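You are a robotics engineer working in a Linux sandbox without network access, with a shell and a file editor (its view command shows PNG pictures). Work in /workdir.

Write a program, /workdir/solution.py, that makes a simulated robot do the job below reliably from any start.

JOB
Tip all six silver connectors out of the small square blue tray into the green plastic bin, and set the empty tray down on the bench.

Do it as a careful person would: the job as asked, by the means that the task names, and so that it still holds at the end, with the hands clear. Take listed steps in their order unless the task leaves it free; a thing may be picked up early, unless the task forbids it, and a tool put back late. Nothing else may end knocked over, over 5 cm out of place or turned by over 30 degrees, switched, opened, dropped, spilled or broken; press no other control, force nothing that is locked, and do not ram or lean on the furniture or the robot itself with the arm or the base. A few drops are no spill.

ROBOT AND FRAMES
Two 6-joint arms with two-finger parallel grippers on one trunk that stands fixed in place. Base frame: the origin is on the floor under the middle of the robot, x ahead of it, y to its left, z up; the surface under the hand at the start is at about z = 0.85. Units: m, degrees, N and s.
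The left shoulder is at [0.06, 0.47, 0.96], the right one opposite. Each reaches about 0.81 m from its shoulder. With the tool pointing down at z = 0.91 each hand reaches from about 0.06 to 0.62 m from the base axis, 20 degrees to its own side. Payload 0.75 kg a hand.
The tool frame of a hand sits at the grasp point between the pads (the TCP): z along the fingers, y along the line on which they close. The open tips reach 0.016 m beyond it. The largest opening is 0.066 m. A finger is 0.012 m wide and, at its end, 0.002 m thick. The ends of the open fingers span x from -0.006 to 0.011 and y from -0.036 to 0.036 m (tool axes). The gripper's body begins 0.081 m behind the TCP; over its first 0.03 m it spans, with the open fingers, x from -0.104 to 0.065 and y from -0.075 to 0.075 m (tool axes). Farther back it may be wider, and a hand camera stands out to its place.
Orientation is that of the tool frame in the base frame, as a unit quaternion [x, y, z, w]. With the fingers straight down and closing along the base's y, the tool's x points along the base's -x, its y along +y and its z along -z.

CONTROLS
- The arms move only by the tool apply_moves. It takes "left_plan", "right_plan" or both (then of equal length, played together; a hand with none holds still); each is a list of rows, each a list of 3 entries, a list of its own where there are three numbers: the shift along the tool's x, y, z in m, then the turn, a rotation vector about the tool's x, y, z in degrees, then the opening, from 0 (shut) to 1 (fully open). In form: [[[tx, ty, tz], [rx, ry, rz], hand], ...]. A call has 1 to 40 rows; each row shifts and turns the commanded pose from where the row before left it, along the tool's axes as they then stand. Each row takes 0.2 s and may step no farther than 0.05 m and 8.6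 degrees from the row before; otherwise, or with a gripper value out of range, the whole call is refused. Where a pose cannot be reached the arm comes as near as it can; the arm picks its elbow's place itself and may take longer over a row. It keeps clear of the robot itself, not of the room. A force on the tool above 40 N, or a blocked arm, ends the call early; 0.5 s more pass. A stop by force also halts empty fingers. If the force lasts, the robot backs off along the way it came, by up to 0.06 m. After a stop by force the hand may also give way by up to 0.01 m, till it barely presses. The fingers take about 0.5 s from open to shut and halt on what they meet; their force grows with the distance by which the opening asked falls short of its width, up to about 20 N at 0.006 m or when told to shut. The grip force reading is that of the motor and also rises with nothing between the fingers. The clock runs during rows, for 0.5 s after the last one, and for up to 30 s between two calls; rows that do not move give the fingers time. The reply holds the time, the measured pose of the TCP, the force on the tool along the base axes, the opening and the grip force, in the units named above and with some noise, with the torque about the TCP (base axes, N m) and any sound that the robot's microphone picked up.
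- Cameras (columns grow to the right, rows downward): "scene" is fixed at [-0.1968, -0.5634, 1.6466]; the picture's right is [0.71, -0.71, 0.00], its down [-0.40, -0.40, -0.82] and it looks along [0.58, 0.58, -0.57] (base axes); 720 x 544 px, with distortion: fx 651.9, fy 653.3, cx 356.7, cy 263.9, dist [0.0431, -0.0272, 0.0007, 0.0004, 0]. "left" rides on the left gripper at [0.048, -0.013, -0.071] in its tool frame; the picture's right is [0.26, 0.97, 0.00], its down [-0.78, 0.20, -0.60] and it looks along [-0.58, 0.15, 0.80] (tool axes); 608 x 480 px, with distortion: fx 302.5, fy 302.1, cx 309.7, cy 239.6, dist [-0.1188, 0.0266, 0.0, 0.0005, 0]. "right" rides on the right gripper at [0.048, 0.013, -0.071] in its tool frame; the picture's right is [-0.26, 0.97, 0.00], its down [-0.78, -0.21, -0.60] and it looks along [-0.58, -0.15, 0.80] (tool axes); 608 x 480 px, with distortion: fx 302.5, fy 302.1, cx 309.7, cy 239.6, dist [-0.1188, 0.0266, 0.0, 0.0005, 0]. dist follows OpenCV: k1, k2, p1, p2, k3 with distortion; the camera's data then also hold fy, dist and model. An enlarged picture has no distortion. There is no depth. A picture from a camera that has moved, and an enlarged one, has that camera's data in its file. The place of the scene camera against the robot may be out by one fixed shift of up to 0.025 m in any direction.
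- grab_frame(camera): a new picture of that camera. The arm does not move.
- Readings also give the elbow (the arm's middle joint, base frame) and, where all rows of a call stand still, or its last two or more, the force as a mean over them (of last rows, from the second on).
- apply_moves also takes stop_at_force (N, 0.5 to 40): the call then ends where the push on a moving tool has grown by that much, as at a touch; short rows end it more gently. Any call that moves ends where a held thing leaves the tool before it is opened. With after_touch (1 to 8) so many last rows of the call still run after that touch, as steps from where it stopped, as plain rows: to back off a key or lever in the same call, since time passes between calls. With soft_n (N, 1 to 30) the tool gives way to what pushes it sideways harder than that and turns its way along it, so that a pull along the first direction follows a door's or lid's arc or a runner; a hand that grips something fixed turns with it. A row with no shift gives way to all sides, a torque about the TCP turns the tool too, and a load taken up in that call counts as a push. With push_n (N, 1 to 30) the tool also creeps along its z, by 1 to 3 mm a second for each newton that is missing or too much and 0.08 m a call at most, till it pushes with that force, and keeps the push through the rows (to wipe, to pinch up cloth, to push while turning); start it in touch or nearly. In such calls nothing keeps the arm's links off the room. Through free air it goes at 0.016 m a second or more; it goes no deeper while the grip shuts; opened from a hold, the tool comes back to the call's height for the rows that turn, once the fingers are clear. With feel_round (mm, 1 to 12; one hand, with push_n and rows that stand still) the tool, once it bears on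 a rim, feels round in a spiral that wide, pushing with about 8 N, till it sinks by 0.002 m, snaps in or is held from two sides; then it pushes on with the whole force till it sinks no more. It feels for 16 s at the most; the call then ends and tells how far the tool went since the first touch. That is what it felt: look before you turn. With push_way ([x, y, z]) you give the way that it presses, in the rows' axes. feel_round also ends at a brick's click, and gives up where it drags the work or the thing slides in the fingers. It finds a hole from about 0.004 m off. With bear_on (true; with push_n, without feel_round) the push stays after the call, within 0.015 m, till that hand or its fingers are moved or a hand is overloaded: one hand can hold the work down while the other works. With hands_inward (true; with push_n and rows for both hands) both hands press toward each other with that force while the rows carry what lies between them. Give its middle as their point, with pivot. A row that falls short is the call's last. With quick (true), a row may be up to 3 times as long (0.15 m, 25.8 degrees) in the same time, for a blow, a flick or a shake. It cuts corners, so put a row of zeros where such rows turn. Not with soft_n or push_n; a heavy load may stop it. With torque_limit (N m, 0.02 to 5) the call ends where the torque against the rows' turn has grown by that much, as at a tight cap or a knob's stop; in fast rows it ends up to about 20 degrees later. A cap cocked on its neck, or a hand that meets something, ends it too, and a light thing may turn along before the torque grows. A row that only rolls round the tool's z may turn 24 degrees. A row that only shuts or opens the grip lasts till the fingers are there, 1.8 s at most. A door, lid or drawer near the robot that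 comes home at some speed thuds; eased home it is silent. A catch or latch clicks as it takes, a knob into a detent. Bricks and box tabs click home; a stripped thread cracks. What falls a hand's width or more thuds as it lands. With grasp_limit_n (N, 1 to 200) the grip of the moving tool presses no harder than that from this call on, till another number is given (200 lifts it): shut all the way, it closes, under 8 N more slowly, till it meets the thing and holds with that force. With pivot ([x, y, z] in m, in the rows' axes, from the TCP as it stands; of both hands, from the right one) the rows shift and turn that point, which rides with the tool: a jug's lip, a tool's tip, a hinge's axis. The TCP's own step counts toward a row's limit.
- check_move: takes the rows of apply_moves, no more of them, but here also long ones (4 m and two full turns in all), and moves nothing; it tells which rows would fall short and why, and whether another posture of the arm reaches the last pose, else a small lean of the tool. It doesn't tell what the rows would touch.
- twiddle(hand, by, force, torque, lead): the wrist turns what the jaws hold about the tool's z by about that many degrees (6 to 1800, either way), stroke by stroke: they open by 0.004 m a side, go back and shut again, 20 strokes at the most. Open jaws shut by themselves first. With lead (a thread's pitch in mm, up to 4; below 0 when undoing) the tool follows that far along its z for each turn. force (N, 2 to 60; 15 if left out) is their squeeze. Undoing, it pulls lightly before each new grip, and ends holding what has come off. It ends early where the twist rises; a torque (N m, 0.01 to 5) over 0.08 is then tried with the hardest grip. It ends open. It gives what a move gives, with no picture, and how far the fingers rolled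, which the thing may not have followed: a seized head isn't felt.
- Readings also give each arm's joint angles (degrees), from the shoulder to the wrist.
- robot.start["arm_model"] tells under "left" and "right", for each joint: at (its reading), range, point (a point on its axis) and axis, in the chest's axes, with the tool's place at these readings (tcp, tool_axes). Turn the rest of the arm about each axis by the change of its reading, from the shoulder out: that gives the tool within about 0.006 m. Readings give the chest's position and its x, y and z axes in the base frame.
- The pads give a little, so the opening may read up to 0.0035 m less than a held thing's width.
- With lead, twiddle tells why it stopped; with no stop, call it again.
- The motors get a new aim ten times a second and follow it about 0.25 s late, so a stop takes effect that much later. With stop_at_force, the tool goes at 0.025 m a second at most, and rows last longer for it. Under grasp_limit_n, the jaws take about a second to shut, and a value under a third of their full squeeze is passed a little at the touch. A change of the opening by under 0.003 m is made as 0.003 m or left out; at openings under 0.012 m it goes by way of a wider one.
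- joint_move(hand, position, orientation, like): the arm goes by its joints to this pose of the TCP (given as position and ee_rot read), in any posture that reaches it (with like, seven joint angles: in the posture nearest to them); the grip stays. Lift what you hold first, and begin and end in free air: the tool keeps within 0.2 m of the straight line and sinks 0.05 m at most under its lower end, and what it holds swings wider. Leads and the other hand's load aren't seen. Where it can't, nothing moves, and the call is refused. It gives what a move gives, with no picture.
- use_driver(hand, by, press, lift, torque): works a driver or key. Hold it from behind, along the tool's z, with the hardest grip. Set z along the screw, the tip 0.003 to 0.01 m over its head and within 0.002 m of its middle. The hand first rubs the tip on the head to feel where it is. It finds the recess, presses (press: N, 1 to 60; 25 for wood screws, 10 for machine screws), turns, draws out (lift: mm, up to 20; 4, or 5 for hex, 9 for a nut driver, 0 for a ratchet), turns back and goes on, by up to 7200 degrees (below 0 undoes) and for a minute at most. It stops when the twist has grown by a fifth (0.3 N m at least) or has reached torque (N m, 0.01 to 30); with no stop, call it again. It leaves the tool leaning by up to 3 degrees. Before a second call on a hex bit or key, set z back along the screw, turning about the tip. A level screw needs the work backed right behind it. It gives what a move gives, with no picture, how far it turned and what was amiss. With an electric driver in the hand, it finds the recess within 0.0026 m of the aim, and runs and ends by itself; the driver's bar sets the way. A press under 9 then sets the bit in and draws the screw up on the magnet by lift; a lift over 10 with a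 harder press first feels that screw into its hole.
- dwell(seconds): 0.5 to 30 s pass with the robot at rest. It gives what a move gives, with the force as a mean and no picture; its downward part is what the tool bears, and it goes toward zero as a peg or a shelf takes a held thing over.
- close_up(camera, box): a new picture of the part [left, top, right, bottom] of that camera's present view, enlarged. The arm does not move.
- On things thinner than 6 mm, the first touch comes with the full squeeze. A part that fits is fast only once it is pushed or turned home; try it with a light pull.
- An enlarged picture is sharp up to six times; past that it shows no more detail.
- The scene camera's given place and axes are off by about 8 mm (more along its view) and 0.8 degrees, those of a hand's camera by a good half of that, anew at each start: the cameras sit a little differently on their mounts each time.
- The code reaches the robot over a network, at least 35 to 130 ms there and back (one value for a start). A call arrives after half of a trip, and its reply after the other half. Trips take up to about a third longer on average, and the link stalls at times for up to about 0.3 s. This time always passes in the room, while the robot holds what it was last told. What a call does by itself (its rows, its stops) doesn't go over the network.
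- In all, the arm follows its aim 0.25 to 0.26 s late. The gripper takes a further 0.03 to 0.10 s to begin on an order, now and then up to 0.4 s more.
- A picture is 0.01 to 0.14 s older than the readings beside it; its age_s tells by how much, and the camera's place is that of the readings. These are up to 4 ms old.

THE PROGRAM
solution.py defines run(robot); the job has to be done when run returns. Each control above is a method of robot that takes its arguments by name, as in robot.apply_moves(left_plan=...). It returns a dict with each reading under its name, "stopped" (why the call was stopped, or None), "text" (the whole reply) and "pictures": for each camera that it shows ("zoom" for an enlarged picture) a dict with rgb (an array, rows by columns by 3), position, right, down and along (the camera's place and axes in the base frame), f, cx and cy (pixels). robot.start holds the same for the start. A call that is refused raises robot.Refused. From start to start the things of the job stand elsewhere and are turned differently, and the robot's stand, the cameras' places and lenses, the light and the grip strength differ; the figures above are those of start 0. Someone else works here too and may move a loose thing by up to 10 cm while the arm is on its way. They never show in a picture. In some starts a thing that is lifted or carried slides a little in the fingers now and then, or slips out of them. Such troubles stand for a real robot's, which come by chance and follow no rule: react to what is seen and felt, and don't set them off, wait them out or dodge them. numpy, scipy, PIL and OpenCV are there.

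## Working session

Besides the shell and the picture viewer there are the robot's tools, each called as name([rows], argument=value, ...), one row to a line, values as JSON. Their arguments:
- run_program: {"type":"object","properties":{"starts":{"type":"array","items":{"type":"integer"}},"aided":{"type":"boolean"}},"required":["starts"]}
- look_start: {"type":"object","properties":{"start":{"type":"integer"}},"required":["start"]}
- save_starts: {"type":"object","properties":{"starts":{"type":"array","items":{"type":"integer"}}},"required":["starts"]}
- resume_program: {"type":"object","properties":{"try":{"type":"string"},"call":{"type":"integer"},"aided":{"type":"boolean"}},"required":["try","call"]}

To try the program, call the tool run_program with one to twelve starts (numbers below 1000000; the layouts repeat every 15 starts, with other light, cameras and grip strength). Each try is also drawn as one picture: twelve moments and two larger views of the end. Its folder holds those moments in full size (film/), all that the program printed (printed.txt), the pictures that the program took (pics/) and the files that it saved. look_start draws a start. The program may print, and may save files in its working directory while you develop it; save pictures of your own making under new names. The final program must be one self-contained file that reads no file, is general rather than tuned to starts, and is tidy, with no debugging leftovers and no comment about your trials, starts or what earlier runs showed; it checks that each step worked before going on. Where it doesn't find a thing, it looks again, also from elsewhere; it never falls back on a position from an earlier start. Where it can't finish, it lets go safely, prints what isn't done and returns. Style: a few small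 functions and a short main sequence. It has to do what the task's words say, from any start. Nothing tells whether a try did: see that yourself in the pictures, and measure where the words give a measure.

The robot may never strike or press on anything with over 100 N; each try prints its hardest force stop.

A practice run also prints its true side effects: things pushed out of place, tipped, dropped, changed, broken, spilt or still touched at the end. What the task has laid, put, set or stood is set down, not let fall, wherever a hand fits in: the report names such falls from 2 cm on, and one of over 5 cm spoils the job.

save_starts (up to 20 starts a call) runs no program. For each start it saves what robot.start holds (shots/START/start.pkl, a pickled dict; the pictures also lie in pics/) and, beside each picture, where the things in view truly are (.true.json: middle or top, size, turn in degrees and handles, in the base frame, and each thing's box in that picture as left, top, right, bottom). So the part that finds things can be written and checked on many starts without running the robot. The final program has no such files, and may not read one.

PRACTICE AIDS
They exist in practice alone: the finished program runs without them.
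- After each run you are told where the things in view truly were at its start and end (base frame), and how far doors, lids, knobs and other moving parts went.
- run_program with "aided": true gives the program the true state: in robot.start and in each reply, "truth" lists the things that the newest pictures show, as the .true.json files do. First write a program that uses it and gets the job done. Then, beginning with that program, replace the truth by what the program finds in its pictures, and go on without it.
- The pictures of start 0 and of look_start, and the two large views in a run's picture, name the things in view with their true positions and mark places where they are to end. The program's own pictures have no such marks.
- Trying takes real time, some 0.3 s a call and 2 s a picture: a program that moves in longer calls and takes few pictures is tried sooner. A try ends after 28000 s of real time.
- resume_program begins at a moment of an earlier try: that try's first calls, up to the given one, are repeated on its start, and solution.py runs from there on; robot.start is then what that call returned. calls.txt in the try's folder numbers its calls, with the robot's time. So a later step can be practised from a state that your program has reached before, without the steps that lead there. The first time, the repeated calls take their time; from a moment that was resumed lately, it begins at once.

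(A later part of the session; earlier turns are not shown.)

```bash
cd /workdir; cat dev/core.py
```

```text
"""Tip the connectors out of the blue tray into the green bin and put the tray back on the bench.

The right hand pinches one wall of the tray and rolls it over the bin; the left hand's camera watches the bin.
"""
from collections import namedtuple
from contextlib import suppress
from itertools import product

import cv2
import numpy as np
from scipy.optimize import least_squares
from scipy.spatial.transform import Rotation

CONNECTORS, CONNECTOR_AREA = 6, 0.00026     # their number, and the outline of one from above
BENCH = 0.85
HALF, WALL, RIM = 0.055, 0.0035, 0.016      # the tray's half side, wall and height
BIN_RIM = 0.11
LYING = 0.007                               # height of a lying connector's axis
CARRY = BENCH + BIN_RIM + 0.065             # the tray's underside on its way; the arm may sag by 0.035
WRIST, ARM = 0.2, 0.585                     # TCP to wrist; farthest the wrist is taken from the shoulder
OPEN, AJAR = 0.066, 0.018                   # the fingers' opening: full, and astride the tray's wall
APPROACH = ((0.12, 0.065), (0.055, 0.042), (0.03, 0.026), (0.018, 0.019))     # looks: how far back and up from the grip

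# Tool frame: the fingertips' corner on the camera's side, and the outer corners of camera, rail, motor and wrist.
TIP = np.array([0.009, 0.0, 0.016])
GRIPPER = np.array([*product([0.065], (-0.013, 0.013), [-0.084]),
                    *product((-0.025, 0.025), (-0.075, 0.075), (-0.073, -0.105)),
                    *product([-0.108], (-0.024, 0.024), (-0.09, -0.137)),
                    *product((-0.035, 0.035), (-0.035, 0.035), (-0.15, -0.22))])

# A thing has its origin in the middle of its underside. hues: OpenCV hue; yaws: first guesses;
# distance: how far a hand camera stays off to see it whole.
Thing = namedtuple("Thing", "name corners hues yaws distance")
TRAY = Thing("tray", np.array(list(product((-HALF, HALF), (-HALF, HALF), (0, RIM)))),
             (98, 120), range(0, 90, 30), 0.28)
BIN = Thing("bin", np.array([(x, y, z) for x in (-0.085, 0.085) for y, z in
                             ((-0.1, 0), (0.1, 0), (0.1, BIN_RIM), (-0.05, BIN_RIM), (-0.1, 0.055))]),
            (36, 80), range(0, 360, 45), 0.40)

# seen: the pose as the camera has it; pose: set upright; edge, fill: how well the outline matches (0 to 1).
Sighting = namedtuple("Sighting", "view seen pose edge fill")


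class Setback(Exception):
    """A step went wrong, and can be tried again."""


class FellShort(Setback):
    """The arm could not follow its way."""


class Impossible(Exception):
    """The job cannot be finished."""


# ---------------------------------------------------------------- poses (4 x 4 matrices)

def pose(place=(0, 0, 0), rotation=np.eye(3)):
    T = np.eye(4)
    T[:3, :3], T[:3, 3] = rotation, place
    return T


def turn(axes, *degrees):
    return Rotation.from_euler(axes, np.squeeze(degrees), degrees=True).as_matrix()


def aim(heading, slant):
    """Tool axes with the fingers slanted from straight down toward the heading."""
    return turn("ZY", heading, -slant) @ np.diag([-1.0, 1.0, -1.0])


def about(point, rotation):
    return pose(point - rotation @ point, rotation)


def apply(T, points):
    return np.asarray(points, float) @ T[:3, :3].T + T[:3, 3]


def raised(T, by):
    return pose((0, 0, by)) @ T


def bearing(vector):
    return np.degrees(np.arctan2(vector[1], vector[0]))


def apart(A, B):
    return np.linalg.norm(A[:3, 3] - B[:3, 3])


def righting(T):
    """The least rotation that sets a pose upright."""
    return Rotation.align_vectors([[0, 0, 1]], [T[:3, 2]])[0].as_matrix()


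def camera_pose(picture):
    return pose(picture["position"], np.transpose([picture["right"], picture["down"], picture["along"]]))


# ---------------------------------------------------------------- seeing

class View:
    """One picture, with the ray of each pixel in the base frame. The camera may lean about the pivot."""

    def __init__(self, picture, camera=None, pivot=None):
        camera = camera_pose(picture) if camera is None else camera
        self.f, self.eye = picture["f"], camera[:3, 3]
        self.pivot = self.eye if pivot is None else pivot
        hsv = cv2.cvtColor(cv2.GaussianBlur(picture["rgb"].astype(np.float32), (0, 0), 0.7), cv2.COLOR_RGB2HSV)
        self.hue, self.saturation, self.value = np.moveaxis(hsv * [0.5, 255, 1], 2, 0)
        self.black = self.value < 0.3 * np.percentile(self.value, 80)
        lens = np.array([[self.f, 0, picture["cx"]], [0, picture.get("fy", self.f), picture["cy"]], [0, 0, 1]])
        pixels = np.indices(hsv.shape[:2], float)[::-1].reshape(2, -1).T.copy()
        flat = cv2.undistortPoints(pixels[:, None], lens, np.array(picture.get("dist", [0] * 5), float))
        rays = flat[:, 0] @ camera[:3, :2].T + camera[:3, 2]
        self.rays = (rays / np.linalg.norm(rays, axis=1, keepdims=True)).reshape(hsv.shape)

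    def coloured(self, thing):
        return ((self.hue >= thing.hues[0]) & (self.hue <= thing.hues[1])
                & (self.saturation >= 65) & (self.saturation * self.value >= 20 * 255))

    def wooden(self):
        return (self.hue >= 5) & (self.hue <= 30) & (self.saturation >= 40) & ~self.black

    def scale(self, T):
        """Pixels to the metre at a pose."""
        return self.f / np.linalg.norm(T[:3, 3] - self.eye)

    def on_level(self, rays, z, T=np.eye(4)):
        """Where rays meet the plane at height z in the frame T, in that frame."""
        eye, rays = apply(np.linalg.inv(T), self.eye), rays @ T[:3, :3]
        return eye + rays * (z - eye[2]) / np.minimum(rays[..., 2:], -1e-6)

    def outside(self, thing, T, rays):
        """How many pixels each ray passes outside the outline of a thing at pose T (below 0: inside)."""
        sight = apply(T, thing.corners) - self.eye
        first, second = np.triu_indices(len(sight), 1)
        planes = np.cross(sight[first], sight[second])
        planes /= np.linalg.norm(planes, axis=1, keepdims=True)
        planes = np.vstack([planes, -planes])
        planes = planes[(planes @ sight.T).max(axis=1) < 1e-9]
        return self.f * (rays @ planes.T).max(axis=-1, initial=-1)

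    def edge_rays(self, mask):
        """Up to 300 rays along the outer edge of a mask, but not along the black gripper or the picture's border."""
        grown = cv2.dilate(mask.astype(np.uint8), cv2.getStructuringElement(cv2.MORPH_CROSS, (3, 3)))
        contours = cv2.findContours(grown, cv2.RETR_EXTERNAL, cv2.CHAIN_APPROX_NONE)[0]
        x, y = np.vstack([np.zeros((0, 1, 2), int), *contours])[:, 0].T
        hidden = np.pad((self.black & ~mask)[1:-1, 1:-1], 1, constant_values=True)
        keep = cv2.blur(hidden.astype(np.float32), (5, 5))[y, x] < 0.18
        return self.rays[y[keep], x[keep]][::1 + keep.sum() // 300]

    def upright(self, T):
        """The pose of a thing that stands level, without the camera's lean."""
        return about(self.pivot, righting(T)) @ T


def largest_patch(mask):
    labels = cv2.connectedComponents(mask.astype(np.uint8))[1]
    return labels == 1 + np.bincount(labels.ravel(), minlength=2)[1:].argmax()


def without_specks(mask, size=3):
    return cv2.morphologyEx(mask.astype(np.uint8), cv2.MORPH_OPEN, np.ones((size, size), np.uint8)) > 0


def fit(view, thing, rays, guess, doubt, tolerances):
    """The pose near guess whose outline follows the edge rays, to finer and finer tolerances (pixels).

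    doubt: of the thing's x, y, z (m) and yaw, and of the camera's lean (degrees)."""
    sigma = np.array([*doubt[:3], *np.radians([doubt[3], doubt[4], doubt[4]])])
    level, lean = view.upright(guess), righting(guess).T

    def seen(x):
        x = x * sigma
        tilt = Rotation.from_rotvec([x[4], x[5], 0]).as_matrix() @ lean
        return about(view.pivot, tilt) @ level @ pose(x[:3], Rotation.from_rotvec([0, 0, x[3]]).as_matrix())

    def misfit(x, tolerance):
        miss = view.outside(thing, seen(x), rays) / tolerance
        return np.concatenate([0.5 * np.sign(miss) * np.sqrt(np.log1p(miss ** 2)), x])

    x = np.zeros(6)
    for tolerance in tolerances:
        x = least_squares(misfit, x, args=(tolerance,), method="lm", max_nfev=120, xtol=1e-3, ftol=1e-4).x
    return seen(x)


def rated(view, thing, T, mask):
    """A sighting, rated by the share of the mask's edge on the outline and of the outline filled by the mask."""
    rays = view.edge_rays(mask)
    inside = (view.outside(thing, T, view.rays[::2, ::2]) < 0) & (mask | ~view.black)[::2, ::2]
    if len(rays) < 20 or not inside.any():
        return Sighting(view, T, view.upright(T), 0.0, 0.0)
    miss = view.outside(thing, T, rays) / view.scale(T)
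    notch = miss < -0.008       # where something lies across the rim
    edge = np.sum(abs(miss) < max(2 / view.scale(T), 0.0012)) / max(20, np.sum(~notch))
    return Sighting(view, T, view.upright(T), edge, mask[::2, ::2][inside].mean())


def sightings(view, thing, lean):
    """Each patch on the bench with the thing's colour and about its size, the best match first."""
    _, labels, stats, _ = cv2.connectedComponentsWithStats(view.coloured(thing).astype(np.uint8))
    size, found = np.ptp(thing.corners, axis=0), []
    for label in np.flatnonzero(stats[1:, cv2.CC_STAT_AREA] > 150) + 1:
        mask = labels == label
        x, y, _ = view.on_level(view.rays[mask].mean(axis=0), BENCH + size[2] / 2)
        place = pose((x, y, BENCH))
        area = mask.sum() / view.scale(place) ** 2
        if 0.1 < x < 0.8 and abs(y) < 0.8 and 0.15 < area / (size[0] * size[1]) < 3:
            rays = view.edge_rays(mask)
            fits = [fit(view, thing, rays[::3], place @ pose(rotation=turn("z", yaw)),
                        (0.1, 0.1, 0.006, 60, lean), (0.01 * view.scale(place), 2)) for yaw in thing.yaws]
            T = min(fits, key=lambda T: np.minimum(abs(view.outside(thing, T, rays)), 3).sum())
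            found.append(rated(view, thing, fit(view, thing, rays, T, (0.03, 0.03, 0.005, 10, lean / 2), [1]), mask))
    return sorted(found, key=lambda s: -s.edge * s.fill)


def follow(view, thing, guess, doubt):
    """A sighting of a thing that should be close to guess."""
    reach = 2.5 * max(doubt[:3]) * view.scale(guess)
    mask = largest_patch(view.coloured(thing) & (view.outside(thing, guess, view.rays) < reach))
    return rated(view, thing, fit(view, thing, view.edge_rays(mask), guess, doubt, (reach / 4, 4, 1.5)), mask)


def contents(tray, least=0.004):
    """Points (tray frame) of whatever lies in a sighted tray and is at least so wide."""
    view = tray.view
    points = view.on_level(view.rays, RIM, tray.seen)
    other = (abs(points[..., :2]).max(axis=-1) < HALF - WALL) & ~view.coloured(TRAY) & ~view.black
    return points[without_specks(other, round(least * view.scale(tray.seen)))]


def is_tray(sighting):
    """Connectors hide little of a tray; a blue carton has a broad label."""
    return sighting.fill > 0.78 and not len(contents(sighting, 0.026))


def is_full_tray(sighting):
    return is_tray(sighting) and len(contents(sighting)) > 0


def is_bin(sighting):
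    return sighting.fill > 0.75


def silver_spots(view, T, region):
    """Narrow patches, much greyer than the surface at T round them: each one's mask and its size in connectors."""
    saturation, scale = view.saturation.astype(np.uint8), view.scale(T)
    disc = cv2.getStructuringElement(cv2.MORPH_ELLIPSE, (int(0.022 * scale) | 1,) * 2)
    around = cv2.morphologyEx(saturation, cv2.MORPH_CLOSE, disc)
    silver = without_specks(region & (saturation < 0.55 * around) & (around > 50), round(0.003 * scale))
    count, labels = cv2.connectedComponents(silver.astype(np.uint8), connectivity=4)
    for label in range(1, count):
        outline = cv2.convexHull(np.argwhere(labels == label).astype(np.int32))
        yield labels == label, cv2.contourArea(outline) / scale ** 2 / CONNECTOR_AREA


def count_connectors(view, bin_pose):
    """How many connectors lie on the bin's floor; those that touch go by their size."""
    floor = (abs(view.on_level(view.rays, 0.01, bin_pose)) < BIN.corners.max(axis=0) + 0.002).all(axis=-1)
    return sum(max(1, round(size)) for _, size in silver_spots(view, raised(bin_pose, 0.01), floor) if size > 0.35)


def strays(view, place, within):
    """The connectors near a place that shine on the bare bench, the nearest first, each as its points."""
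    points, wood, found = view.on_level(view.rays, BENCH + LYING), view.wooden(), []
    bench = wood & (np.linalg.norm(points - place, axis=-1) < 0.15)
    for spot, size in silver_spots(view, pose(place), ~view.black):
        stray = points[spot]
        if np.linalg.norm(stray.mean(axis=0) - place) > within or not 0.35 < size < 5:
            continue
        gap = cv2.distanceTransform((~spot).astype(np.uint8), cv2.DIST_L2, 3) / view.scale(pose(place))
        ring = (gap > 0.003) & (gap < 0.012) & ~view.black
        if (np.sum(ring & bench) > 0.4 * ring.sum()
                and abs(np.median(view.hue[ring & bench]) - np.median(view.hue[bench])) < 1.2
                and np.percentile(view.value[spot], 90) > 0.8 * np.median(view.value[bench])):
            found.append(stray)
    return sorted(found, key=lambda stray: np.linalg.norm(stray.mean(axis=0) - place))


def camera_shift(view, brightest, tool):
    """How far a hand camera sits from its given place (tool axes), from the open fingertips; None if unclear.

    brightest: each pixel's highest value in pictures from several poses, in which only the fingers stay dark."""
    rays, eye = view.rays @ tool[:3, :3], apply(np.linalg.inv(tool), view.eye)
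    across, wanted = [], []
    for side in (-1, 1):
        tip = TIP + [0, side * 0.0335, 0]
        sight = (tip - eye) / np.linalg.norm(tip - eye)
        near = rays @ sight > np.cos(0.25)
        dark = brightest < np.percentile(brightest[near], [3, 50]) @ [0.6, 0.4]
        finger = rays[largest_patch(without_specks(near & dark))]
        if not len(finger):
            return None
        ray = finger[np.argmax(finger @ (np.cross(sight, [0, -1, 0]) - [0, side * 0.45, 0]))]
        across.append(np.eye(3) - np.outer(ray, ray))
        wanted.append(across[-1] @ (tip - eye))
    shift, miss = np.linalg.lstsq(np.vstack(across), np.concatenate(wanted), rcond=None)[:2]
    return shift if miss[0] < 0.0012 ** 2 and np.linalg.norm(shift) < 0.02 else None


# ---------------------------------------------------------------- the hands

class Hand:
    """One arm with its gripper and camera. Poses are given as they truly lie: without the hand's seen lean."""

    def __init__(self, robot, name):
        self.robot, self.name = robot, name
        self.shoulder = np.add(robot.start["chest position"], robot.start["arm_model"][name]["point"][1])
        self.note(robot.start)
        self.home = self.command = self.reading
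        self.home_joints = robot.start[name + "_joint angles"]
        self.asked_opening = self.opening
        picture = robot.start["pictures"][name]
< truncated lines 319-450 >
...likely_places(hand, thing, wanted, last):
        queue = [likely]
        while queue and len(visited) < 16:
            place = queue.pop(0)
            if any(np.linalg.norm(place - other) < 0.03 for other in visited):
                continue
            try:
                found = sightings(hand.look_at(place, thing.distance), thing, 3)
            except (Setback, hand.robot.Refused):
                continue
            visited.append(place)
            for s in found:
                known = last is not None and apart(s.pose, last) < 0.18 and s.fill > 0.72
                if np.linalg.norm(s.pose[:3, 3] - place) < 0.06 and s.edge > 0.7 and (known or wanted(s)):
                    hand.level_by(s)
                    return s
            queue += [s.pose[:3, 3] for s in found if s.edge * s.fill > 0.35]
    raise Impossible(f"the {thing.name} was not found")


class BinWatch:
    """Finds the bin from above, then keeps it in sight from aside."""

    def __init__(self, hand):
        self.hand, self.pose = hand, None
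        self.locate()

    def locate(self):
        self.pose = find(self.hand, BIN, is_bin, self.pose).pose
        view = self.hand.look_at(self.pose[:3, 3] + [0, 0, BIN_RIM / 2], 0.46, least_slant=15)
        self.seen = follow(view, BIN, self.pose, (0.015, 0.015, 0.006, 4, 3)).seen

    def moved(self):
        now = follow(self.hand.look(), BIN, self.seen, (0.01, 0.01, 0.001, 2, 0.1))
        return apart(now.seen, self.seen) > 0.012 or now.edge * now.fill < 0.35

    def in_the_way(self, points):
        """Whether any point is in or close to the bin."""
        near = abs(apply(np.linalg.inv(self.pose), points)) < BIN.corners.max(axis=0) + 0.02
        return near.all(axis=1).any()


def grip_pose(wall, back=0.0, up=0.0):
    """The tool, in the tray's frame, slanted along +x with its fingers astride the wall at +y (1) or -y (-1)."""
    axes = aim(0, 50)
    return pose([0.004 - back, wall * (HALF - WALL / 2 + 0.003), 0.004 + up] - axes @ TIP, axes)


def choose_grip(hand, tray, watch, rank):
    """The tray's pose, turned so that its +x is the way to come in, and the wall to pinch."""
    points, options = contents(tray), []
    for quarter, wall in product(range(0, 360, 90), (-1, 1)):
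        turned = tray.pose @ pose(rotation=turn("z", quarter))
        way = [turned @ grip_pose(wall, back, up) for back, up in (*APPROACH, (0, 0), (0, CARRY - BENCH))]
        if any(hand.overreach(T) > 0 or hand.wrist_bend(T) > 100 or watch.in_the_way(apply(T, GRIPPER)) for T in way):
            continue
        x, y, _ = (points @ turn("z", quarter)).T
        under_finger = np.sum((abs(x + 0.008) < 0.022) & (y * wall > HALF - 0.015)) / tray.view.scale(tray.seen) ** 2
        straight = min(hand.wrist_bend(T) for T in way) < 12
        awkward = abs(bearing(turned[:3, 0]) - 20) / 90 + (wall > 0)
        options.append((awkward + 3 * straight + under_finger / 0.00005, turned, wall))
    if not options:
        raise Impossible("the tray cannot be reached")
    return sorted(options, key=lambda option: option[0])[rank % len(options)][1:]


def pinch(hand, tray, wall):
    """Slide the fingers in astride the wall, looking at each stage, and shut them. Returns the tool's pose."""
    hand.move(tray @ grip_pose(wall, *APPROACH[0]))
    near = [s for s in sightings(hand.look(), TRAY, 3) if apart(s.pose, tray) < 0.05 and s.edge * s.fill > 0.4]
    if not near:
        raise Setback("the tray is no longer where it was")
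    seen = hand.level_by(near[0])
    tray = seen @ pose(rotation=turn("z", 90 * round(bearing(seen[:3, :3].T @ tray[:3, 0]) / 90)))
    hand.asked_opening = AJAR
    for stage, (back, up) in enumerate(APPROACH[1:]):
        hand.move(tray @ grip_pose(wall, back, up), step=0.012, onward=stage > 0)
        sighting = follow(hand.look(), TRAY, tray, (0.001, 0.008, 0.0005, 1, 0.1))
        if sighting.fill < 0.7 or sighting.edge < 0.25 or apart(sighting.pose, tray) > 0.015:
            raise Setback("the tray is no longer where it was")
        tray = hand.level_by(sighting)
    if abs((np.linalg.inv(tray) @ hand.tool - grip_pose(wall))[1, 3]) > 0.005:
        raise Setback("the fingers are not over the tray's wall")
    hand.move(tray @ grip_pose(wall, -0.002, -0.008), step=0.006, onward=True)
    hand.grip(0)
    if not hand.holds_wall:
        raise Setback("the fingers did not get the tray's wall")
    return hand.tool


def check_hold(hand, wall):
    """Make sure by feel and by sight that the tray is in the fingers."""
    held = follow(hand.look(), TRAY, hand.tool @ np.linalg.inv(grip_pose(wall)), (0.005, 0.005, 0.005, 3, 3))
    if not hand.holds_wall or held.fill < 0.7:
        raise Setback("the tray is not in the fingers")


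def pour_pose(bin_pose, wall, outward, tilt, nose):
    """The tool's pose with the tray rolled by tilt and its front raised by nose (degrees).

    The far lip is over the bin's middle, tray and gripper are above the bin's rim, and the wrist is not straight."""
    grip, tipped = grip_pose(wall), turn("xy", wall * tilt, -nose)
    axes = turn("z", outward + wall * 25 - bearing(tipped @ grip[:3, 2])) @ tipped
    lip = np.array([0, -wall * HALF, RIM])
    lowest = ((np.vstack([TRAY.corners, apply(grip, GRIPPER)]) - lip) @ axes.T)[:, 2].min()
    height = np.interp(tilt, (0, 45), (CARRY, CARRY - 0.03)) - lowest
    return pose([*bin_pose[:2, 3], height] - axes @ lip, axes) @ grip


def pour_path(hand, bin_pose, wall):
    """The poses from level to past upright. For a far bin the tray's front rises, and then the hand holds back."""
    outward = bearing(bin_pose[:3, 3] - hand.shoulder)
    for nose in (0, 4, 8, 12):
        path = [pour_pose(bin_pose, wall, outward, tilt, nose * min(1, tilt / 20)) for tilt in range(0, 121, 10)]
        overreach = max(map(hand.overreach, path))
        if overreach < -0.015:
            break
    if overreach > 0.04:
        raise Impossible("the bin is out of reach")
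    return [hand.drawn_in(T, 0.015) for T in path]


def carry_to_bin(hand, watch, place, wall):
    for _ in range(3):
        hand.move(raised(place, CARRY - BENCH), step=0.02, swing=5)
        check_hold(hand, wall)
        if watch.moved():
            watch.locate()
        hand.move(pour_path(hand, watch.pose, wall)[0], step=0.025, swing=5)
        if not watch.moved():
            return
    raise Setback("the bin does not stay where it is")


def tip_out(hand, path):
    """Roll the tray over and, from however far it got, back to level while it is still above the bin."""
    try:
        hand.move(*path[1:], step=0.02, swing=4)
        hand.grip(0)
    finally:
        reached = np.argmax([np.trace(T[:3, :3].T @ hand.tool[:3, :3]) for T in path])
        hand.move(*(raised(T, 0.02) for T in path[reached::-1]))


def set_down(hand, watch, place, wall):
    """Put the held tray back where the tool pinched it, or as near as the bin allows, and let go."""
    if hand.tool[2, 3] > place[2, 3] + 0.06:
        hand.move(raised(place, CARRY - BENCH), step=0.025, swing=5)
    with suppress(Impossible):
        if watch.moved():
            watch.locate()
    body = np.vstack([GRIPPER, apply(np.linalg.inv(grip_pose(wall)), TRAY.corners)])
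    while watch.in_the_way(apply(place, body)):
        place = pose(turn("z", bearing(place[:3, 3] - watch.pose[:3, 3])) @ [0.01, 0, 0]) @ place
    hand.move(raised(place, hand.tool[2, 3] - place[2, 3]), raised(place, 0.03), step=0.02)
    hand.move(raised(place, -0.003), step=0.007, onward=True)
    hand.grip(AJAR)


def pour_once(hand, watch, tray, rank):
    """Pinch the tray, tip it over the bin and, whatever happens on the way, set it down."""
    turned, wall = choose_grip(hand, tray, watch, rank)
    place = pinch(hand, turned, wall)
    try:
        carry_to_bin(hand, watch, place, wall)
        tip_out(hand, pour_path(hand, watch.pose, wall))
    finally:
        for _ in range(3):
            try:
                if hand.holds_wall:
                    set_down(hand, watch, place, wall)
            except Setback as setback:
                print("While setting the tray down:", setback)


def times_tried(stray, tried):
    return sum(np.linalg.norm(stray.mean(axis=0) - place) < 0.02 for place in tried)


def spot_stray(hand, tray, place, tried):
    """A view and the points of a connector near a place that shows there from two viewpoints; or None."""
    for stray in strays(hand.look_at(place, TRAY.distance), place, 0.12):
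        middle = stray.mean(axis=0)
        in_tray = abs(apply(np.linalg.inv(tray), middle)).max() < HALF
        if not in_tray and times_tried(stray, tried) < 3:
            view = hand.look_at(middle, TRAY.distance)
            for again in strays(view, middle, 0.015):
                return view, again
    return None


def choose_stray_grip(hand, watch, view, stray, goal, rank):
    """The tool's pose from a stray's middle, and the opening: fingers clear of its neighbours, gripper to the front."""
    middle, options = stray.mean(axis=0), []
    others = view.on_level(view.rays, BENCH + LYING)[~view.wooden() & ~view.black] - middle
    for heading, slant in product(range(-60, 121, 15), (25, 40)):
        level, axes = turn("z", heading), aim(heading, slant)
        grip = pose(level @ [-0.002, 0, -LYING] - axes @ TIP, axes)
        way = [pose(place + [0, 0, up]) @ grip for place in (middle, goal) for up in (0, 0.05)]
        if any(hand.overreach(T) > 0 or hand.wrist_bend(T) > 100 or watch.in_the_way(apply(T, GRIPPER)) for T in way):
            continue
        half_width = abs((stray - middle) @ level[:, 1]).max()
        x, y, _ = (others @ level).T
        under_fingers = np.sum((abs(x + 0.003) < 0.012) & (abs(abs(y) - half_width - 0.01) < 0.008))
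        overhang = max(x for x, _, z in apply(grip, GRIPPER) if z < 0.12)
        cost = under_fingers / view.scale(pose(middle)) ** 2 / 0.00004 + half_width / 0.006 + overhang / 0.04
        options.append((cost, grip, 2 * half_width + 0.016))
    if not options:
        raise Setback("a connector lies out of reach on the bench")
    return sorted(options, key=lambda option: option[0])[3 * rank % len(options)][1:]


def pick_up(hand, middle, grip, opening):
    """Come down on a connector, looking at each stage, and shut the fingers on it. Returns where it lay."""
    ahead, place = turn("z", bearing(grip[:3, 2]))[:, 0], middle
    hand.asked_opening = opening
    hand.move(hand.drawn_in(raised(pose(middle) @ grip, 0.16)))
    for stage, (back, up) in enumerate(((0.02, 0.065), (0.01, 0.04), (0.005, 0.025))):
        hand.move(raised(pose(place - back * ahead) @ grip, up), step=0.015, onward=stage > 0)
        near = strays(hand.look(), place, 0.04)
        if not near:
            raise Setback("the connector is no longer where it was")
        # From so low, a connector that stands on end seems to lie farther ahead.
        place = near[0].mean(axis=0)
        place -= max(0, (place - middle) @ ahead - 0.006) * ahead
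    hand.move(raised(pose(place) @ grip, -0.006), step=0.007, onward=True)
    hand.grip(0)
    if hand.opening < 0.005:
        raise Setback("the fingers did not get the connector")
    return place


def return_stray(hand, watch, tray, view, stray, rank):
    """Pick a connector off the bench and lay it on a free spot in the tray."""
    taken = contents(tray)
    goal = apply(tray.pose, max(product((0, -0.024, 0.024), (0, -0.024, 0.024), [WALL + LYING]),
                                key=lambda spot: np.linalg.norm(taken - spot, axis=1).min(initial=0.03)))
    grip, opening = choose_stray_grip(hand, watch, view, stray, goal, rank)
    try:
        place = pick_up(hand, stray.mean(axis=0), grip, opening)
        hand.move(raised(pose(place) @ grip, 0.06), raised(pose(goal) @ grip, 0.06), step=0.02)
        hand.move(raised(pose(goal) @ grip, 0.002), step=0.01, onward=True)
    finally:
        hand.grip(hand.opening + 0.008)


def gather(hand, watch, tray, missing):
    """Search round the tray and on the way to the bin, and lay the spilt connectors back in the tray."""
    way = pose(tray.pose[:3, 3], turn("z", bearing(watch.pose[:3, 3] - tray.pose[:3, 3])))
    offsets = product(np.arange(-0.12, apart(way, watch.pose) - 0.04, 0.1), (0, 0.09, -0.09), [0])
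    places, tried = [apply(way, offset) for offset in sorted(offsets, key=lambda o: np.hypot(o[0] - 0.06, 2 * o[1]))], []
    while missing and places and len(tried) < 3 * CONNECTORS:
        found = None
        with suppress(Setback, hand.robot.Refused):
            found = spot_stray(hand, tray.pose, places[0], tried)
        if found is None:
            places.pop(0)
            continue
        view, stray = found
        try:
            return_stray(hand, watch, tray, view, stray, times_tried(stray, tried))
            missing -= 1
        except Setback as setback:
            print("Looking again:", setback)
        tried.append(stray.mean(axis=0))
        tray = find(hand, TRAY, is_tray, tray.pose)
    return tray


def empty_tray(hand, watch, tray):
    """Pour till the tray is seen standing empty on the bench. Returns that sighting."""
    for attempt in range(9):
        try:
            pour_once(hand, watch, tray, attempt // 3)
        except Setback as setback:
            print("Looking again:", setback)
            hand.grip(AJAR)
        tray = find(hand, TRAY, is_tray, tray.pose)
        if not len(contents(tray)):
            return tray
    raise Impossible("connectors are still in the tray")


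def count_missing(watch):
    """How many connectors are not seen in the bin, with the camera swung round to look straight down into it."""
    missing = CONNECTORS
    for distance in (0.39, 0.35):
        view = watch.hand.look_at(watch.pose[:3, 3], distance, least_slant=25, roll=-160)
        sighting = follow(view, BIN, watch.pose, (0.015, 0.015, 0.006, 4, 3))
        missing = min(missing, CONNECTORS - count_connectors(watch.hand.look_closely(BIN, sighting), sighting.seen))
        if missing <= 0:
            return 0
    return missing


def withdraw(hand):
    try:
        hand.travel(hand.home)
    except (Setback, hand.robot.Refused) as reason:
        print(f"The {hand.name} hand is not back:", reason)


def tip_all(hand, watch):
    tray = find(hand, TRAY, is_full_tray)
    for _ in range(3):
        tray = empty_tray(hand, watch, tray)
        withdraw(hand)
        missing = count_missing(watch)
        if not missing:
            return
        watch.locate()
        tray = gather(hand, watch, tray, missing)
        if not len(contents(tray)):
            break
    raise Impossible(f"{missing} of the {CONNECTORS} connectors are not seen in the bin")


def run(robot):
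    hand, watcher = Hand(robot, "right"), Hand(robot, "left")
    try:
        tip_all(hand, BinWatch(watcher))
        print("Done")
    except (Impossible, Setback, robot.Refused) as reason:
        print("Not done:", reason)
        withdraw(hand)
    withdraw(watcher)
```

```bash
cd /workdir; cat dev/debug.py; echo ------; cat dev/stage.py; echo ------; cat dev/lg.py; echo -----; cat dev/ev.py; ls runs | tail -30
```

```text
# ======== development only ========
import pickle as _pk, sys as _sys, traceback as _tb
np.set_printoptions(precision=4, suppress=True, linewidth=200)
_log = open('log.txt', 'w')
def _p(*a): print(*a, file=_log, flush=True)
def _who():
    f = _sys._getframe(2); n = []
    while f and len(n) < 3:
        if f.f_code.co_name not in ('play', 'move', 'look', '_run', 'run', '_w', 'travel', 'move_freely', 'look_at', '<listcomp>', '<genexpr>') and f.f_globals is globals(): n.append(f.f_code.co_name)
        f = f.f_back
    return n[0] if n else 'run'
class _R:
    def __init__(s, r): s.r, s.start, s.Refused, s.n, s.truth = r, r.start, r.Refused, 0, None
    def __getattr__(s, k):
        def call(**kw):
            z = getattr(s.r, k)(**kw); s.n += 1; t = ''
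            if 'truth' in z:
                s.truth = z['truth']
                t = [(x['name'][-4:], x['centre'], x['yaw'], x['tilt']) for x in z['truth'] if x['name'] in ('screws tray', 'returns bin')]
            if k == 'grab_frame':
                _pk.dump((dict(z['pictures'][kw['camera']]), z.get('truth')), open(f'p{s.n:03d}.pkl', 'wb'))
                _p(s.n, 'PIC', kw['camera'], _who(), t)
            elif k == 'close_up':
                _pk.dump((dict(z['pictures']['zoom']), z.get('truth')), open(f'z{s.n - 1:03d}.pkl', 'wb'))
            elif k == 'apply_moves':
                h = 'left' if 'left_plan' in kw else 'right'; H = _hands[h]
                _p(s.n, z['time'], h[0], _who(), len(kw[h + '_plan']), z[h + '_position'], 'trail', ((z[h + '_position'] - H.command[:3, 3]) * 1000).round().astype(int), 'o', z[h + '_opening'], 'F', z[h + '_force'], z['stopped'] or '', z.get('heard', ''), t)
            return z
        return call
_hands = {}
_init = Hand.__init__
def _i(self, robot, name): _init(self, robot, name); _hands[name] = self
Hand.__init__ = _i
_rated = rated
def rated(view, thing, T, mask):
    s = _rated(view, thing, T, mask); x = ''
    if thing is TRAY:
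        x = 'tip', (apply(np.linalg.inv(T) @ min(_hands.values(), key=lambda h: apart(h.tool, T)).tool, TIP) * 1000).round(1)
    if s.edge * s.fill > .15: _p('     see', thing.name, s.pose[:3, 3].round(4), 'yaw %.1f' % bearing(s.pose[:3, 0]), 'lean', Rotation.from_matrix(righting(T).T).as_rotvec(degrees=True)[:2].round(1), 'e %.2f f %.2f' % (s.edge, s.fill), *x)
    return s
_count = count_connectors
def count_connectors(view, T):
    n = _count(view, T); _p('     count', n); return n
_pp = pour_path
def pour_path(hand, b, wall):
    p = _pp(hand, b, wall); g = np.linalg.inv(grip_pose(wall))
    _p('     path D %.3f nose %.0f back' % (np.linalg.norm((b[:3, 3] - hand.shoulder)[:2]), np.degrees(np.arcsin((p[5] @ g)[2, 0]))), [int(1000 * np.linalg.norm((apply(T @ g, (0, -wall * HALF, RIM)) - b[:3, 3])[:2])) for T in p]); return p
_st = strays
def strays(view, place, within):
    r = _st(view, place, within); H = _hands['right']
    tr = [np.array(x['centre']) for x in (H.robot.truth or []) if x['name'] == 'camera connector']
    for s in r:
        m = s.mean(0); e = min(tr, key=lambda c: np.linalg.norm(c - m)) if tr else m
        _p('     stray', m[:2].round(3), 'err', ((m - e) * 1000).round().astype(int), 'area', round(len(s) / view.scale(pose(m)) ** 2 * 1e6), 'in tool', (apply(np.linalg.inv(H.tool), m) * 1000).round().astype(int))
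    return r
_cg = choose_stray_grip
def choose_stray_grip(*a):
    g, o = _cg(*a); _p('     sgrip closing %.0f slant %.0f open %.3f' % (bearing(g[:3, 1]), np.degrees(np.arccos(-g[2, 2])), o)); return g, o
_run = run
def run(robot):
    try: _run(_R(robot))
    except Exception: _p(_tb.format_exc()); raise
    _p('shifts', [h.shift.round(4) for h in _hands.values()])
------

_carry = carry_to_bin
_staged = []
def carry_to_bin(hand, watch, place, wall):
    if not _staged:
        _staged.append(1)
        rng = np.random.default_rng(int(abs(place[0, 3]) * 1e6))
        up = raised(place, rng.uniform(0.09, 0.15)); hand.move(up, step=0.02, swing=5)
        f = rng.uniform(22, 34)
        hand.move(about(up[:3, 3], Rotation.from_rotvec((up @ np.linalg.inv(grip_pose(wall)))[:3, 0] * wall * f, degrees=True).as_matrix()) @ up, swing=8)
        hand.grip(0.006)
        _p('STAGED', round(f, 2), [(x['centre'], x['tilt']) for x in hand.robot.truth if x['name'] in ('camera connector', 'screws tray')])
        raise Setback('staged drop')
    return _carry(hand, watch, place, wall)
------
import sys,re
for l in open(sys.argv[1]+'/log.txt'):
    l=l.rstrip()
    n=re.match(r'\d+',l)
    if n: cur=int(n[0])
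    if not int(sys.argv[2])<=cur<=int(sys.argv[3]): continue
    l=re.sub(r", \(' bin'.*",'',l).replace("(right hand): ",'').replace('; the commanded pose is now the measured one','').replace("[('tray', ",'T')
    if ' PIC ' in l: l=l.split(' T[')[0]
    if 'see' in l and float(re.search(r' f ([0-9.]+)',l)[1])<0.7: continue
    l=re.sub(r' F \[.*?\]','',l)
    print(re.sub(r' +',' ',l))
-----
import sys,glob,pickle,re,numpy as np
for d in sorted(glob.glob(f'/workdir/runs/{sys.argv[1]}_*'),key=lambda x:int(x.split('start')[1])):
    L=open(d+'/log.txt').read().split('\n'); out=d.split('/')[-1]
    c,t=pickle.load(open(sorted(glob.glob(d+'/p0*.pkl')+glob.glob(d+'/p1*.pkl'))[-1],'rb'))
    if t:
        b=[x for x in t if x['name']=='returns bin']
        if b:
            a=np.radians(b[0]['yaw']); R=np.array([[np.cos(a),-np.sin(a)],[np.sin(a),np.cos(a)]])
            P=np.array([(np.array(x['centre'][:2])-b[0]['centre'][:2])@R for x in t if x['name']=='camera connector']).reshape(-1,2)
            out+=f' in {int(((abs(P[:,0])<.085)&(abs(P[:,1])<.1)).sum())}/{len(P)}'
    for i,l in enumerate(L):
        if re.search(' [rl] grip ',l) and re.search(' [rl] pinch ',L[i-1]):
            tips=[re.search(r'tip \[(.*)\]',x).group(1).split() for x in L[i-3:i] if 'tip [' in x]
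            tr=lambda x:(re.search(r"\('tray', \[(.*?)\]",x) or [0,'0,0,0'])[1]
            y=[float(tr(x).split(',')[1]) for x in (L[i-1],l)]
            out+=f" | C {tips[-1] if tips else ''} {re.search(r'trail .*? o',L[i-1])[0][6:-2]} dy {1000*(y[1]-y[0]):.0f} {re.search(r' o [0-9.]*',l)[0]}"
        if 'check_hold' in l and 'PIC' in l: out+=' held '+re.sub(r'.*lean','',L[i+1])
        if '     count' in l: out+=l
        if '     path' in l and 'PIC' in L[i-2] and 'tip_out' in L[i+1]: out+=l[9:l.index('[')]+str(max(eval(l[l.index('['):])))
        if 'stopped' in l: out+=' STOP '+l[:20]+l[l.index('stopped'):][:70]
    print(re.sub(r' +',' ',out).replace("'",''),'|',open(d+'/printed.txt').read().replace('\n','; '))
015_start43
015_start44
015_start45
015_start46
015_start47
015_start48
015_start49
015_start50
015_start51
016_start32
016_start43
017_start32
017_start43
017_start48
017_start49
017_start58
017_start61
017_start62
017_start63
017_start73
017_start76
018_start43
019_start61
019_start62
019_start63
019_start64
020_start61
020_start62
020_start64
020_start65
```

```bash
cd /workdir; sed -n 305,455p dev/core.py
```

```text
# ---------------------------------------------------------------- the hands

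class Hand:
    """One arm with its gripper and camera. Poses are given as they truly lie: without the hand's seen lean."""

    def __init__(self, robot, name):
        self.robot, self.name = robot, name
        self.shoulder = np.add(robot.start["chest position"], robot.start["arm_model"][name]["point"][1])
        self.note(robot.start)
        self.home = self.command = self.reading
        self.home_joints = robot.start[name + "_joint angles"]
        self.asked_opening = self.opening
        picture = robot.start["pictures"][name]
        self.mount = np.linalg.inv(self.reading) @ camera_pose(picture)
        self.brightest = View(picture).value
        self.lean, self.shift = np.eye(3), np.zeros(3)

    def note(self, reply):
        rotation = Rotation.from_quat(reply[self.name + "_ee_rot"]).as_matrix()
        self.reading = pose(reply[self.name + "_position"], rotation)
        self.opening = reply[self.name + "_opening"]

    @property
    def tool(self):
        return about(self.reading[:3, 3], self.lean) @ self.reading

    @property
    def holds_wall(self):
        return self.asked_opening == 0 and 0.0008 < self.opening < WALL + 0.002

    def to_wrist(self, T):
        return T[:3, 3] - WRIST * self.lean.T @ T[:3, 2] - self.shoulder

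    def overreach(self, T):
        return np.linalg.norm(self.to_wrist(T)) - ARM

    def drawn_in(self, T, spare=0.0):
        """The pose, drawn level toward the shoulder if the arm has not so much reach to spare."""
        return pose(turn("z", bearing(self.to_wrist(T))) @ [-1.1 * max(0, self.overreach(T) + spare), 0, 0]) @ T

    def wrist_bend(self, T):
        """Degrees between forearm and tool. Near 0 the wrist has to spin round to follow."""
        to_wrist = self.to_wrist(T)
        rise = np.arctan2(to_wrist[2], np.hypot(*to_wrist[:2])) - np.arccos(min(1, np.linalg.norm(to_wrist) / 0.606))
        forearm = turn("ZY", bearing(to_wrist), -np.degrees(rise))[:, 0]
        return np.degrees(np.arccos(forearm @ T[:3, 2]))

    def play(self, rows):
        for first in range(0, len(rows), 40):
            plan = [[*row, min(1.0, self.asked_opening / OPEN)] for row in rows[first:first + 40]]
            reply = self.robot.apply_moves(**{self.name + "_plan": plan})
            self.note(reply)
            if reply["stopped"] or "out of reach" in reply["text"]:
                self.command = self.reading
                raise Setback(reply["stopped"]) if reply["stopped"] else FellShort(f"the {self.name} hand fell short")

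    def move(self, *targets, step=0.035, swing=7, onward=False):
        """Go through the poses in straight lines. onward: the arm goes on as it came, trailing by as much."""
        start = here = self.reading if onward else self.command
        rows = []
        for target in targets:
            target = about(target[:3, 3], self.lean.T) @ target
            shift = target[:3, 3] - here[:3, 3]
            spin = Rotation.from_matrix(here[:3, :3].T @ target[:3, :3]).as_rotvec(degrees=True)
            count = int(max(np.linalg.norm(shift) / step, np.linalg.norm(spin) / swing)) + 1
            for row in range(count):
                axes = here[:3, :3] @ Rotation.from_rotvec(spin * row / count, degrees=True).as_matrix()
                rows.append([(shift @ axes / count).tolist(), (spin / count).tolist()])
            here = target
        self.command = self.command @ np.linalg.inv(start) @ here
        self.play(rows)

    def grip(self, opening):
        self.asked_opening = opening
        self.play([[[0, 0, 0], [0, 0, 0]]] * 3)

    def move_freely(self, target):
        """Move the empty hand straight, or by its joints where the arm's posture is in the way."""
        try:
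            self.move(target)
        except FellShort:
            self.note(self.robot.joint_move(hand=self.name, position=target[:3, 3].tolist(), like=self.home_joints,
                                            orientation=Rotation.from_matrix(target[:3, :3]).as_quat().tolist()))
            self.command = target

    def travel(self, target):
        """Go to a pose high above the bench with open fingers, rising clear of things first."""
        if self.tool[2, 3] < CARRY - 0.01:
            self.move_freely(self.drawn_in(raised(self.tool, CARRY + 0.015 - self.tool[2, 3])))
        self.asked_opening = OPEN
        self.move_freely(target)

    def look(self):
        picture = self.robot.grab_frame(camera=self.name)["pictures"][self.name]
        self.reading = camera_pose(picture) @ np.linalg.inv(self.mount)
        if self.opening > OPEN - 0.001:
            view = View(picture)
            self.brightest = np.maximum(self.brightest, view.value)
            shift = camera_shift(view, self.brightest, self.reading)
            self.shift = self.shift if shift is None else shift
        return View(picture, self.tool @ pose(self.shift) @ self.mount, self.reading[:3, 3])

    def look_at(self, place, distance, least_slant=-10, roll=0):
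        """A view with the place between the open fingertips, from as steeply above as the arm reaches."""
        sight = TIP - self.mount[:3, 3]
        point = self.mount[:3, 3] + distance * sight / np.linalg.norm(sight)
        for slant in range(least_slant, 45, 5):
            axes = aim(bearing(place - self.shoulder), slant) @ turn("z", roll)
            target = pose(place - axes @ point, axes)
            target[2, 3] = max(target[2, 3], CARRY + 0.015)
            if self.overreach(target) < 0:
                break
        self.travel(target)
        return self.look()

    def look_closely(self, thing, sighting):
        """An enlarged view of a thing that look_at has just sighted."""
        y, x = np.nonzero(sighting.view.outside(thing, sighting.seen, sighting.view.rays) < 3)
        box = np.array([x.min(), y.min(), x.max(), y.max()]).tolist()
        picture = self.robot.close_up(camera=self.name, box=box)["pictures"]["zoom"]
        return View(picture, pose(sighting.view.eye, camera_pose(picture)[:3, :3]))

    def level_by(self, sighting):
        """Take the hand's lean from a thing that stands level."""
        self.lean = righting(sighting.seen) @ self.lean
        return sighting.pose


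# ---------------------------------------------------------------- the steps

def likely_places(hand, thing, wanted, last):
    """Where the thing was last seen, where the scene camera sees the like, then all over the hand's side."""
    if last is not None:
        yield last[:3, 3]
    scene = View(hand.robot.grab_frame(camera="scene")["pictures"]["scene"])
    found = [s for s in sightings(scene, thing, 1) if s.edge * s.fill > 0.2]
    yield from (s.pose[:3, 3] for s in sorted(found, key=lambda s: not wanted(s)))
    for y, x in product((0.15, 0.0, 0.3), (0.35, 0.52)):
        yield np.array([x, y * np.sign(hand.shoulder[1]), BENCH])


def find(hand, thing, wanted, last=None):
    """A clear sighting from above by the hand's camera."""
    visited = []
    for likely in likely_places(hand, thing, wanted, last):
        queue = [likely]
        while queue and len(visited) < 16:
            place = queue.pop(0)
            if any(np.linalg.norm(place - other) < 0.03 for other in visited):
                continue
            try:
```

```bash
cd /workdir; grep -n "stopped\|STAGED" runs/020_start62/log.txt | cut -c1-400; cat runs/020_start62/printed.txt; wc -l runs/020_start62/log.txt; ls runs/020_start62 | head -20
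```

```text
34:STAGED 28.41 [([0.435, -0.322, 0.858], 0), ([0.505, -0.244, 0.857], 96), ([0.431, -0.117, 0.857], 97), ([0.358, -0.205, 0.857], 90), ([0.453, -0.229, 0.857], 97), ([0.358, -0.264, 0.857], 97), ([0.374, -0.097, 0.857], 97)]
107:72 88.0 r grip 3 [0.3581, -0.2734, 0.8681] trail [ 1  4 11] o 0.0362 F [-1.0, 2.1, -2.3] stopped in row 1 (right hand): the force on the tool passed its limit at 41 N (the readings are from after the stop); the commanded pose is now the measured one  [('tray', [0.435, -0.322, 0.858], 171.0, 0), (' bin', [0.39, 0.14, 0.905], -20.0, 0)]
Looking again: staged drop
Looking again: stopped in row 1 (right hand): the force on the tool passed its limit at 41 N (the readings are from after the stop); the commanded pose is now the measured one
Looking again: the connector is no longer where it was
Looking again: the tray is no longer where it was
Looking again: the tray is no longer where it was
Looking again: the tray is no longer where it was
Done
367 runs/020_start62/log.txt
calls.txt
film
film.png
log.txt
p001.pkl
p003.pkl
p005.pkl
p006.pkl
p008.pkl
p010.pkl
p012.pkl
p014.pkl
p016.pkl
p025.pkl
p027.pkl
p030.pkl
p033.pkl
p036.pkl
p038.pkl
p040.pkl
```

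```bash
cd /workdir; python dev/lg.py runs/020_start62 58 82; echo ...; grep -n "pinch" runs/020_start62/log.txt | cut -c1-30 | awk '{printf "%s ", $1}'
```

```text
58 74.7 r spot_stray 3 [0.3841, -0.2473, 1.0399] trail [ 0 -4 -2] o 0.066 T[0.435, -0.322, 0.858], 171.0, 0)
59 PIC right spot_stray
60 76.2 r spot_stray 3 [0.3968, -0.3325, 1.0332] trail [ 3 1 -9] o 0.066 T[0.435, -0.322, 0.858], 171.0, 0)
61 PIC right spot_stray
 stray [ 0.36 -0.263] err [1 1 0] area 369 in tool [-23 79 175]
62 77.7 r spot_stray 3 [0.3235, -0.2622, 1.0397] trail [ 5 0 -8] o 0.066 T[0.435, -0.322, 0.858], 171.0, 0)
63 PIC right spot_stray
 stray [ 0.359 -0.271] err [ 0 -7 0] area 315 in tool [-60 -28 175]
 sgrip closing 90 slant 40 open 0.044
64 80.5 r pick_up 9 [0.3544, -0.272, 1.0226] trail [ 1 -1 -5] o 0.044 T[0.435, -0.322, 0.858], 171.0, 0)
65 82.5 r pick_up 7 [0.3363, -0.2736, 0.9369] trail [ 3 -2 4] o 0.044 T[0.435, -0.322, 0.858], 171.0, 0)
66 PIC right pick_up
 stray [ 0.364 -0.278] err [ 5 -14 0] area 382 in tool [30 -4 79]
67 84.0 r pick_up 3 [0.3476, -0.2758, 0.9085] trail [1 0 5] o 0.044 T[0.435, -0.322, 0.858], 171.0, 0)
68 PIC right pick_up
 stray [ 0.367 -0.278] err [ 8 -14 0] area 339 in tool [18 -2 52]
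69 85.2 r pick_up 2 [0.3556, -0.2779, 0.8922] trail [3 0 4] o 0.044 T[0.435, -0.322, 0.858], 171.0, 0)
70 PIC right pick_up
 stray [ 0.368 -0.277] err [ 9 -13 0] area 313 in tool [13 0 35]
71 87.1 r pick_up 5 [0.3595, -0.2771, 0.8679] trail [ 3 1 10] o 0.045 T[0.435, -0.322, 0.858], 171.0, 0)
72 88.0 r grip 3 [0.3581, -0.2734, 0.8681] trail [ 1 4 11] o 0.0362 stopped in row 1 the force on the tool passed its limit at 41 N (the readings are from after the stop) T[0.435, -0.322, 0.858], 171.0, 0)
73 89.2 r grip 3 [0.358, -0.2739, 0.868] trail [ 0 -1 0] o 0.0437 T[0.435, -0.322, 0.858], 171.0, 0)
74 90.9 r find 5 [0.359, -0.2787, 1.0298] trail [ 1 -5 -10] o 0.0442 T[0.435, -0.322, 0.858], 171.0, 0)
75 93.3 r find 8 [0.3905, -0.3216, 1.0418] trail [-2 -6 -1] o 0.066 T[0.435, -0.322, 0.858], 171.0, 0)
76 PIC right find
 see tray [ 0.4332 -0.3253 0.8519] yaw 78.8 lean [-0.2 0.2] e 1.00 f 0.97 tip [-10.4 53. 175.9]
77 94.5 r spot_stray 1 [0.3947, -0.3373, 1.0394] trail [ 1 -4 -3] o 0.066 T[0.435, -0.322, 0.858], 171.0, 0)
78 PIC right spot_stray
 stray [ 0.368 -0.266] err [3 1 0] area 407 in tool [-28 74 181]
79 96.0 r spot_stray 3 [0.3313, -0.2691, 1.0397] trail [ 5 -5 -8] o 0.066 T[0.435, -0.322, 0.858], 171.0, 0)
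80 PIC right spot_stray
81 97.7 r spot_stray 4 [0.3799, -0.1595, 1.0417] trail [ 4 -8 0] o 0.066 T[0.435, -0.322, 0.858], 171.0, 0)
82 PIC right spot_stray
 stray [ 0.435 -0.126] err [ 4 -9 0] area 328 in tool [-93 -11 171]
 stray [ 0.376 -0.103] err [ 2 -6 0] area 285 in tool [-63 45 176]
 stray [ 0.355 -0.214] err [-3 -9 0] area 402 in tool [ 22 -27 191]
...
16:9 17:10 20:11 21:12 23:13 24:14 26:15 27:16 29:17 272:193 273:194 275:195 276:196 278:197 279:198 281:199 282:200 289:205 290:206 292:207 293:208 295:209 296:210 298:211 299:212 306:217 307:218 309:219 310:220 312:221 313:222 315:223 316:224 323:229 324:230 327:231 328:232 330:233 331:234 333:235 334:236 336:237 
```

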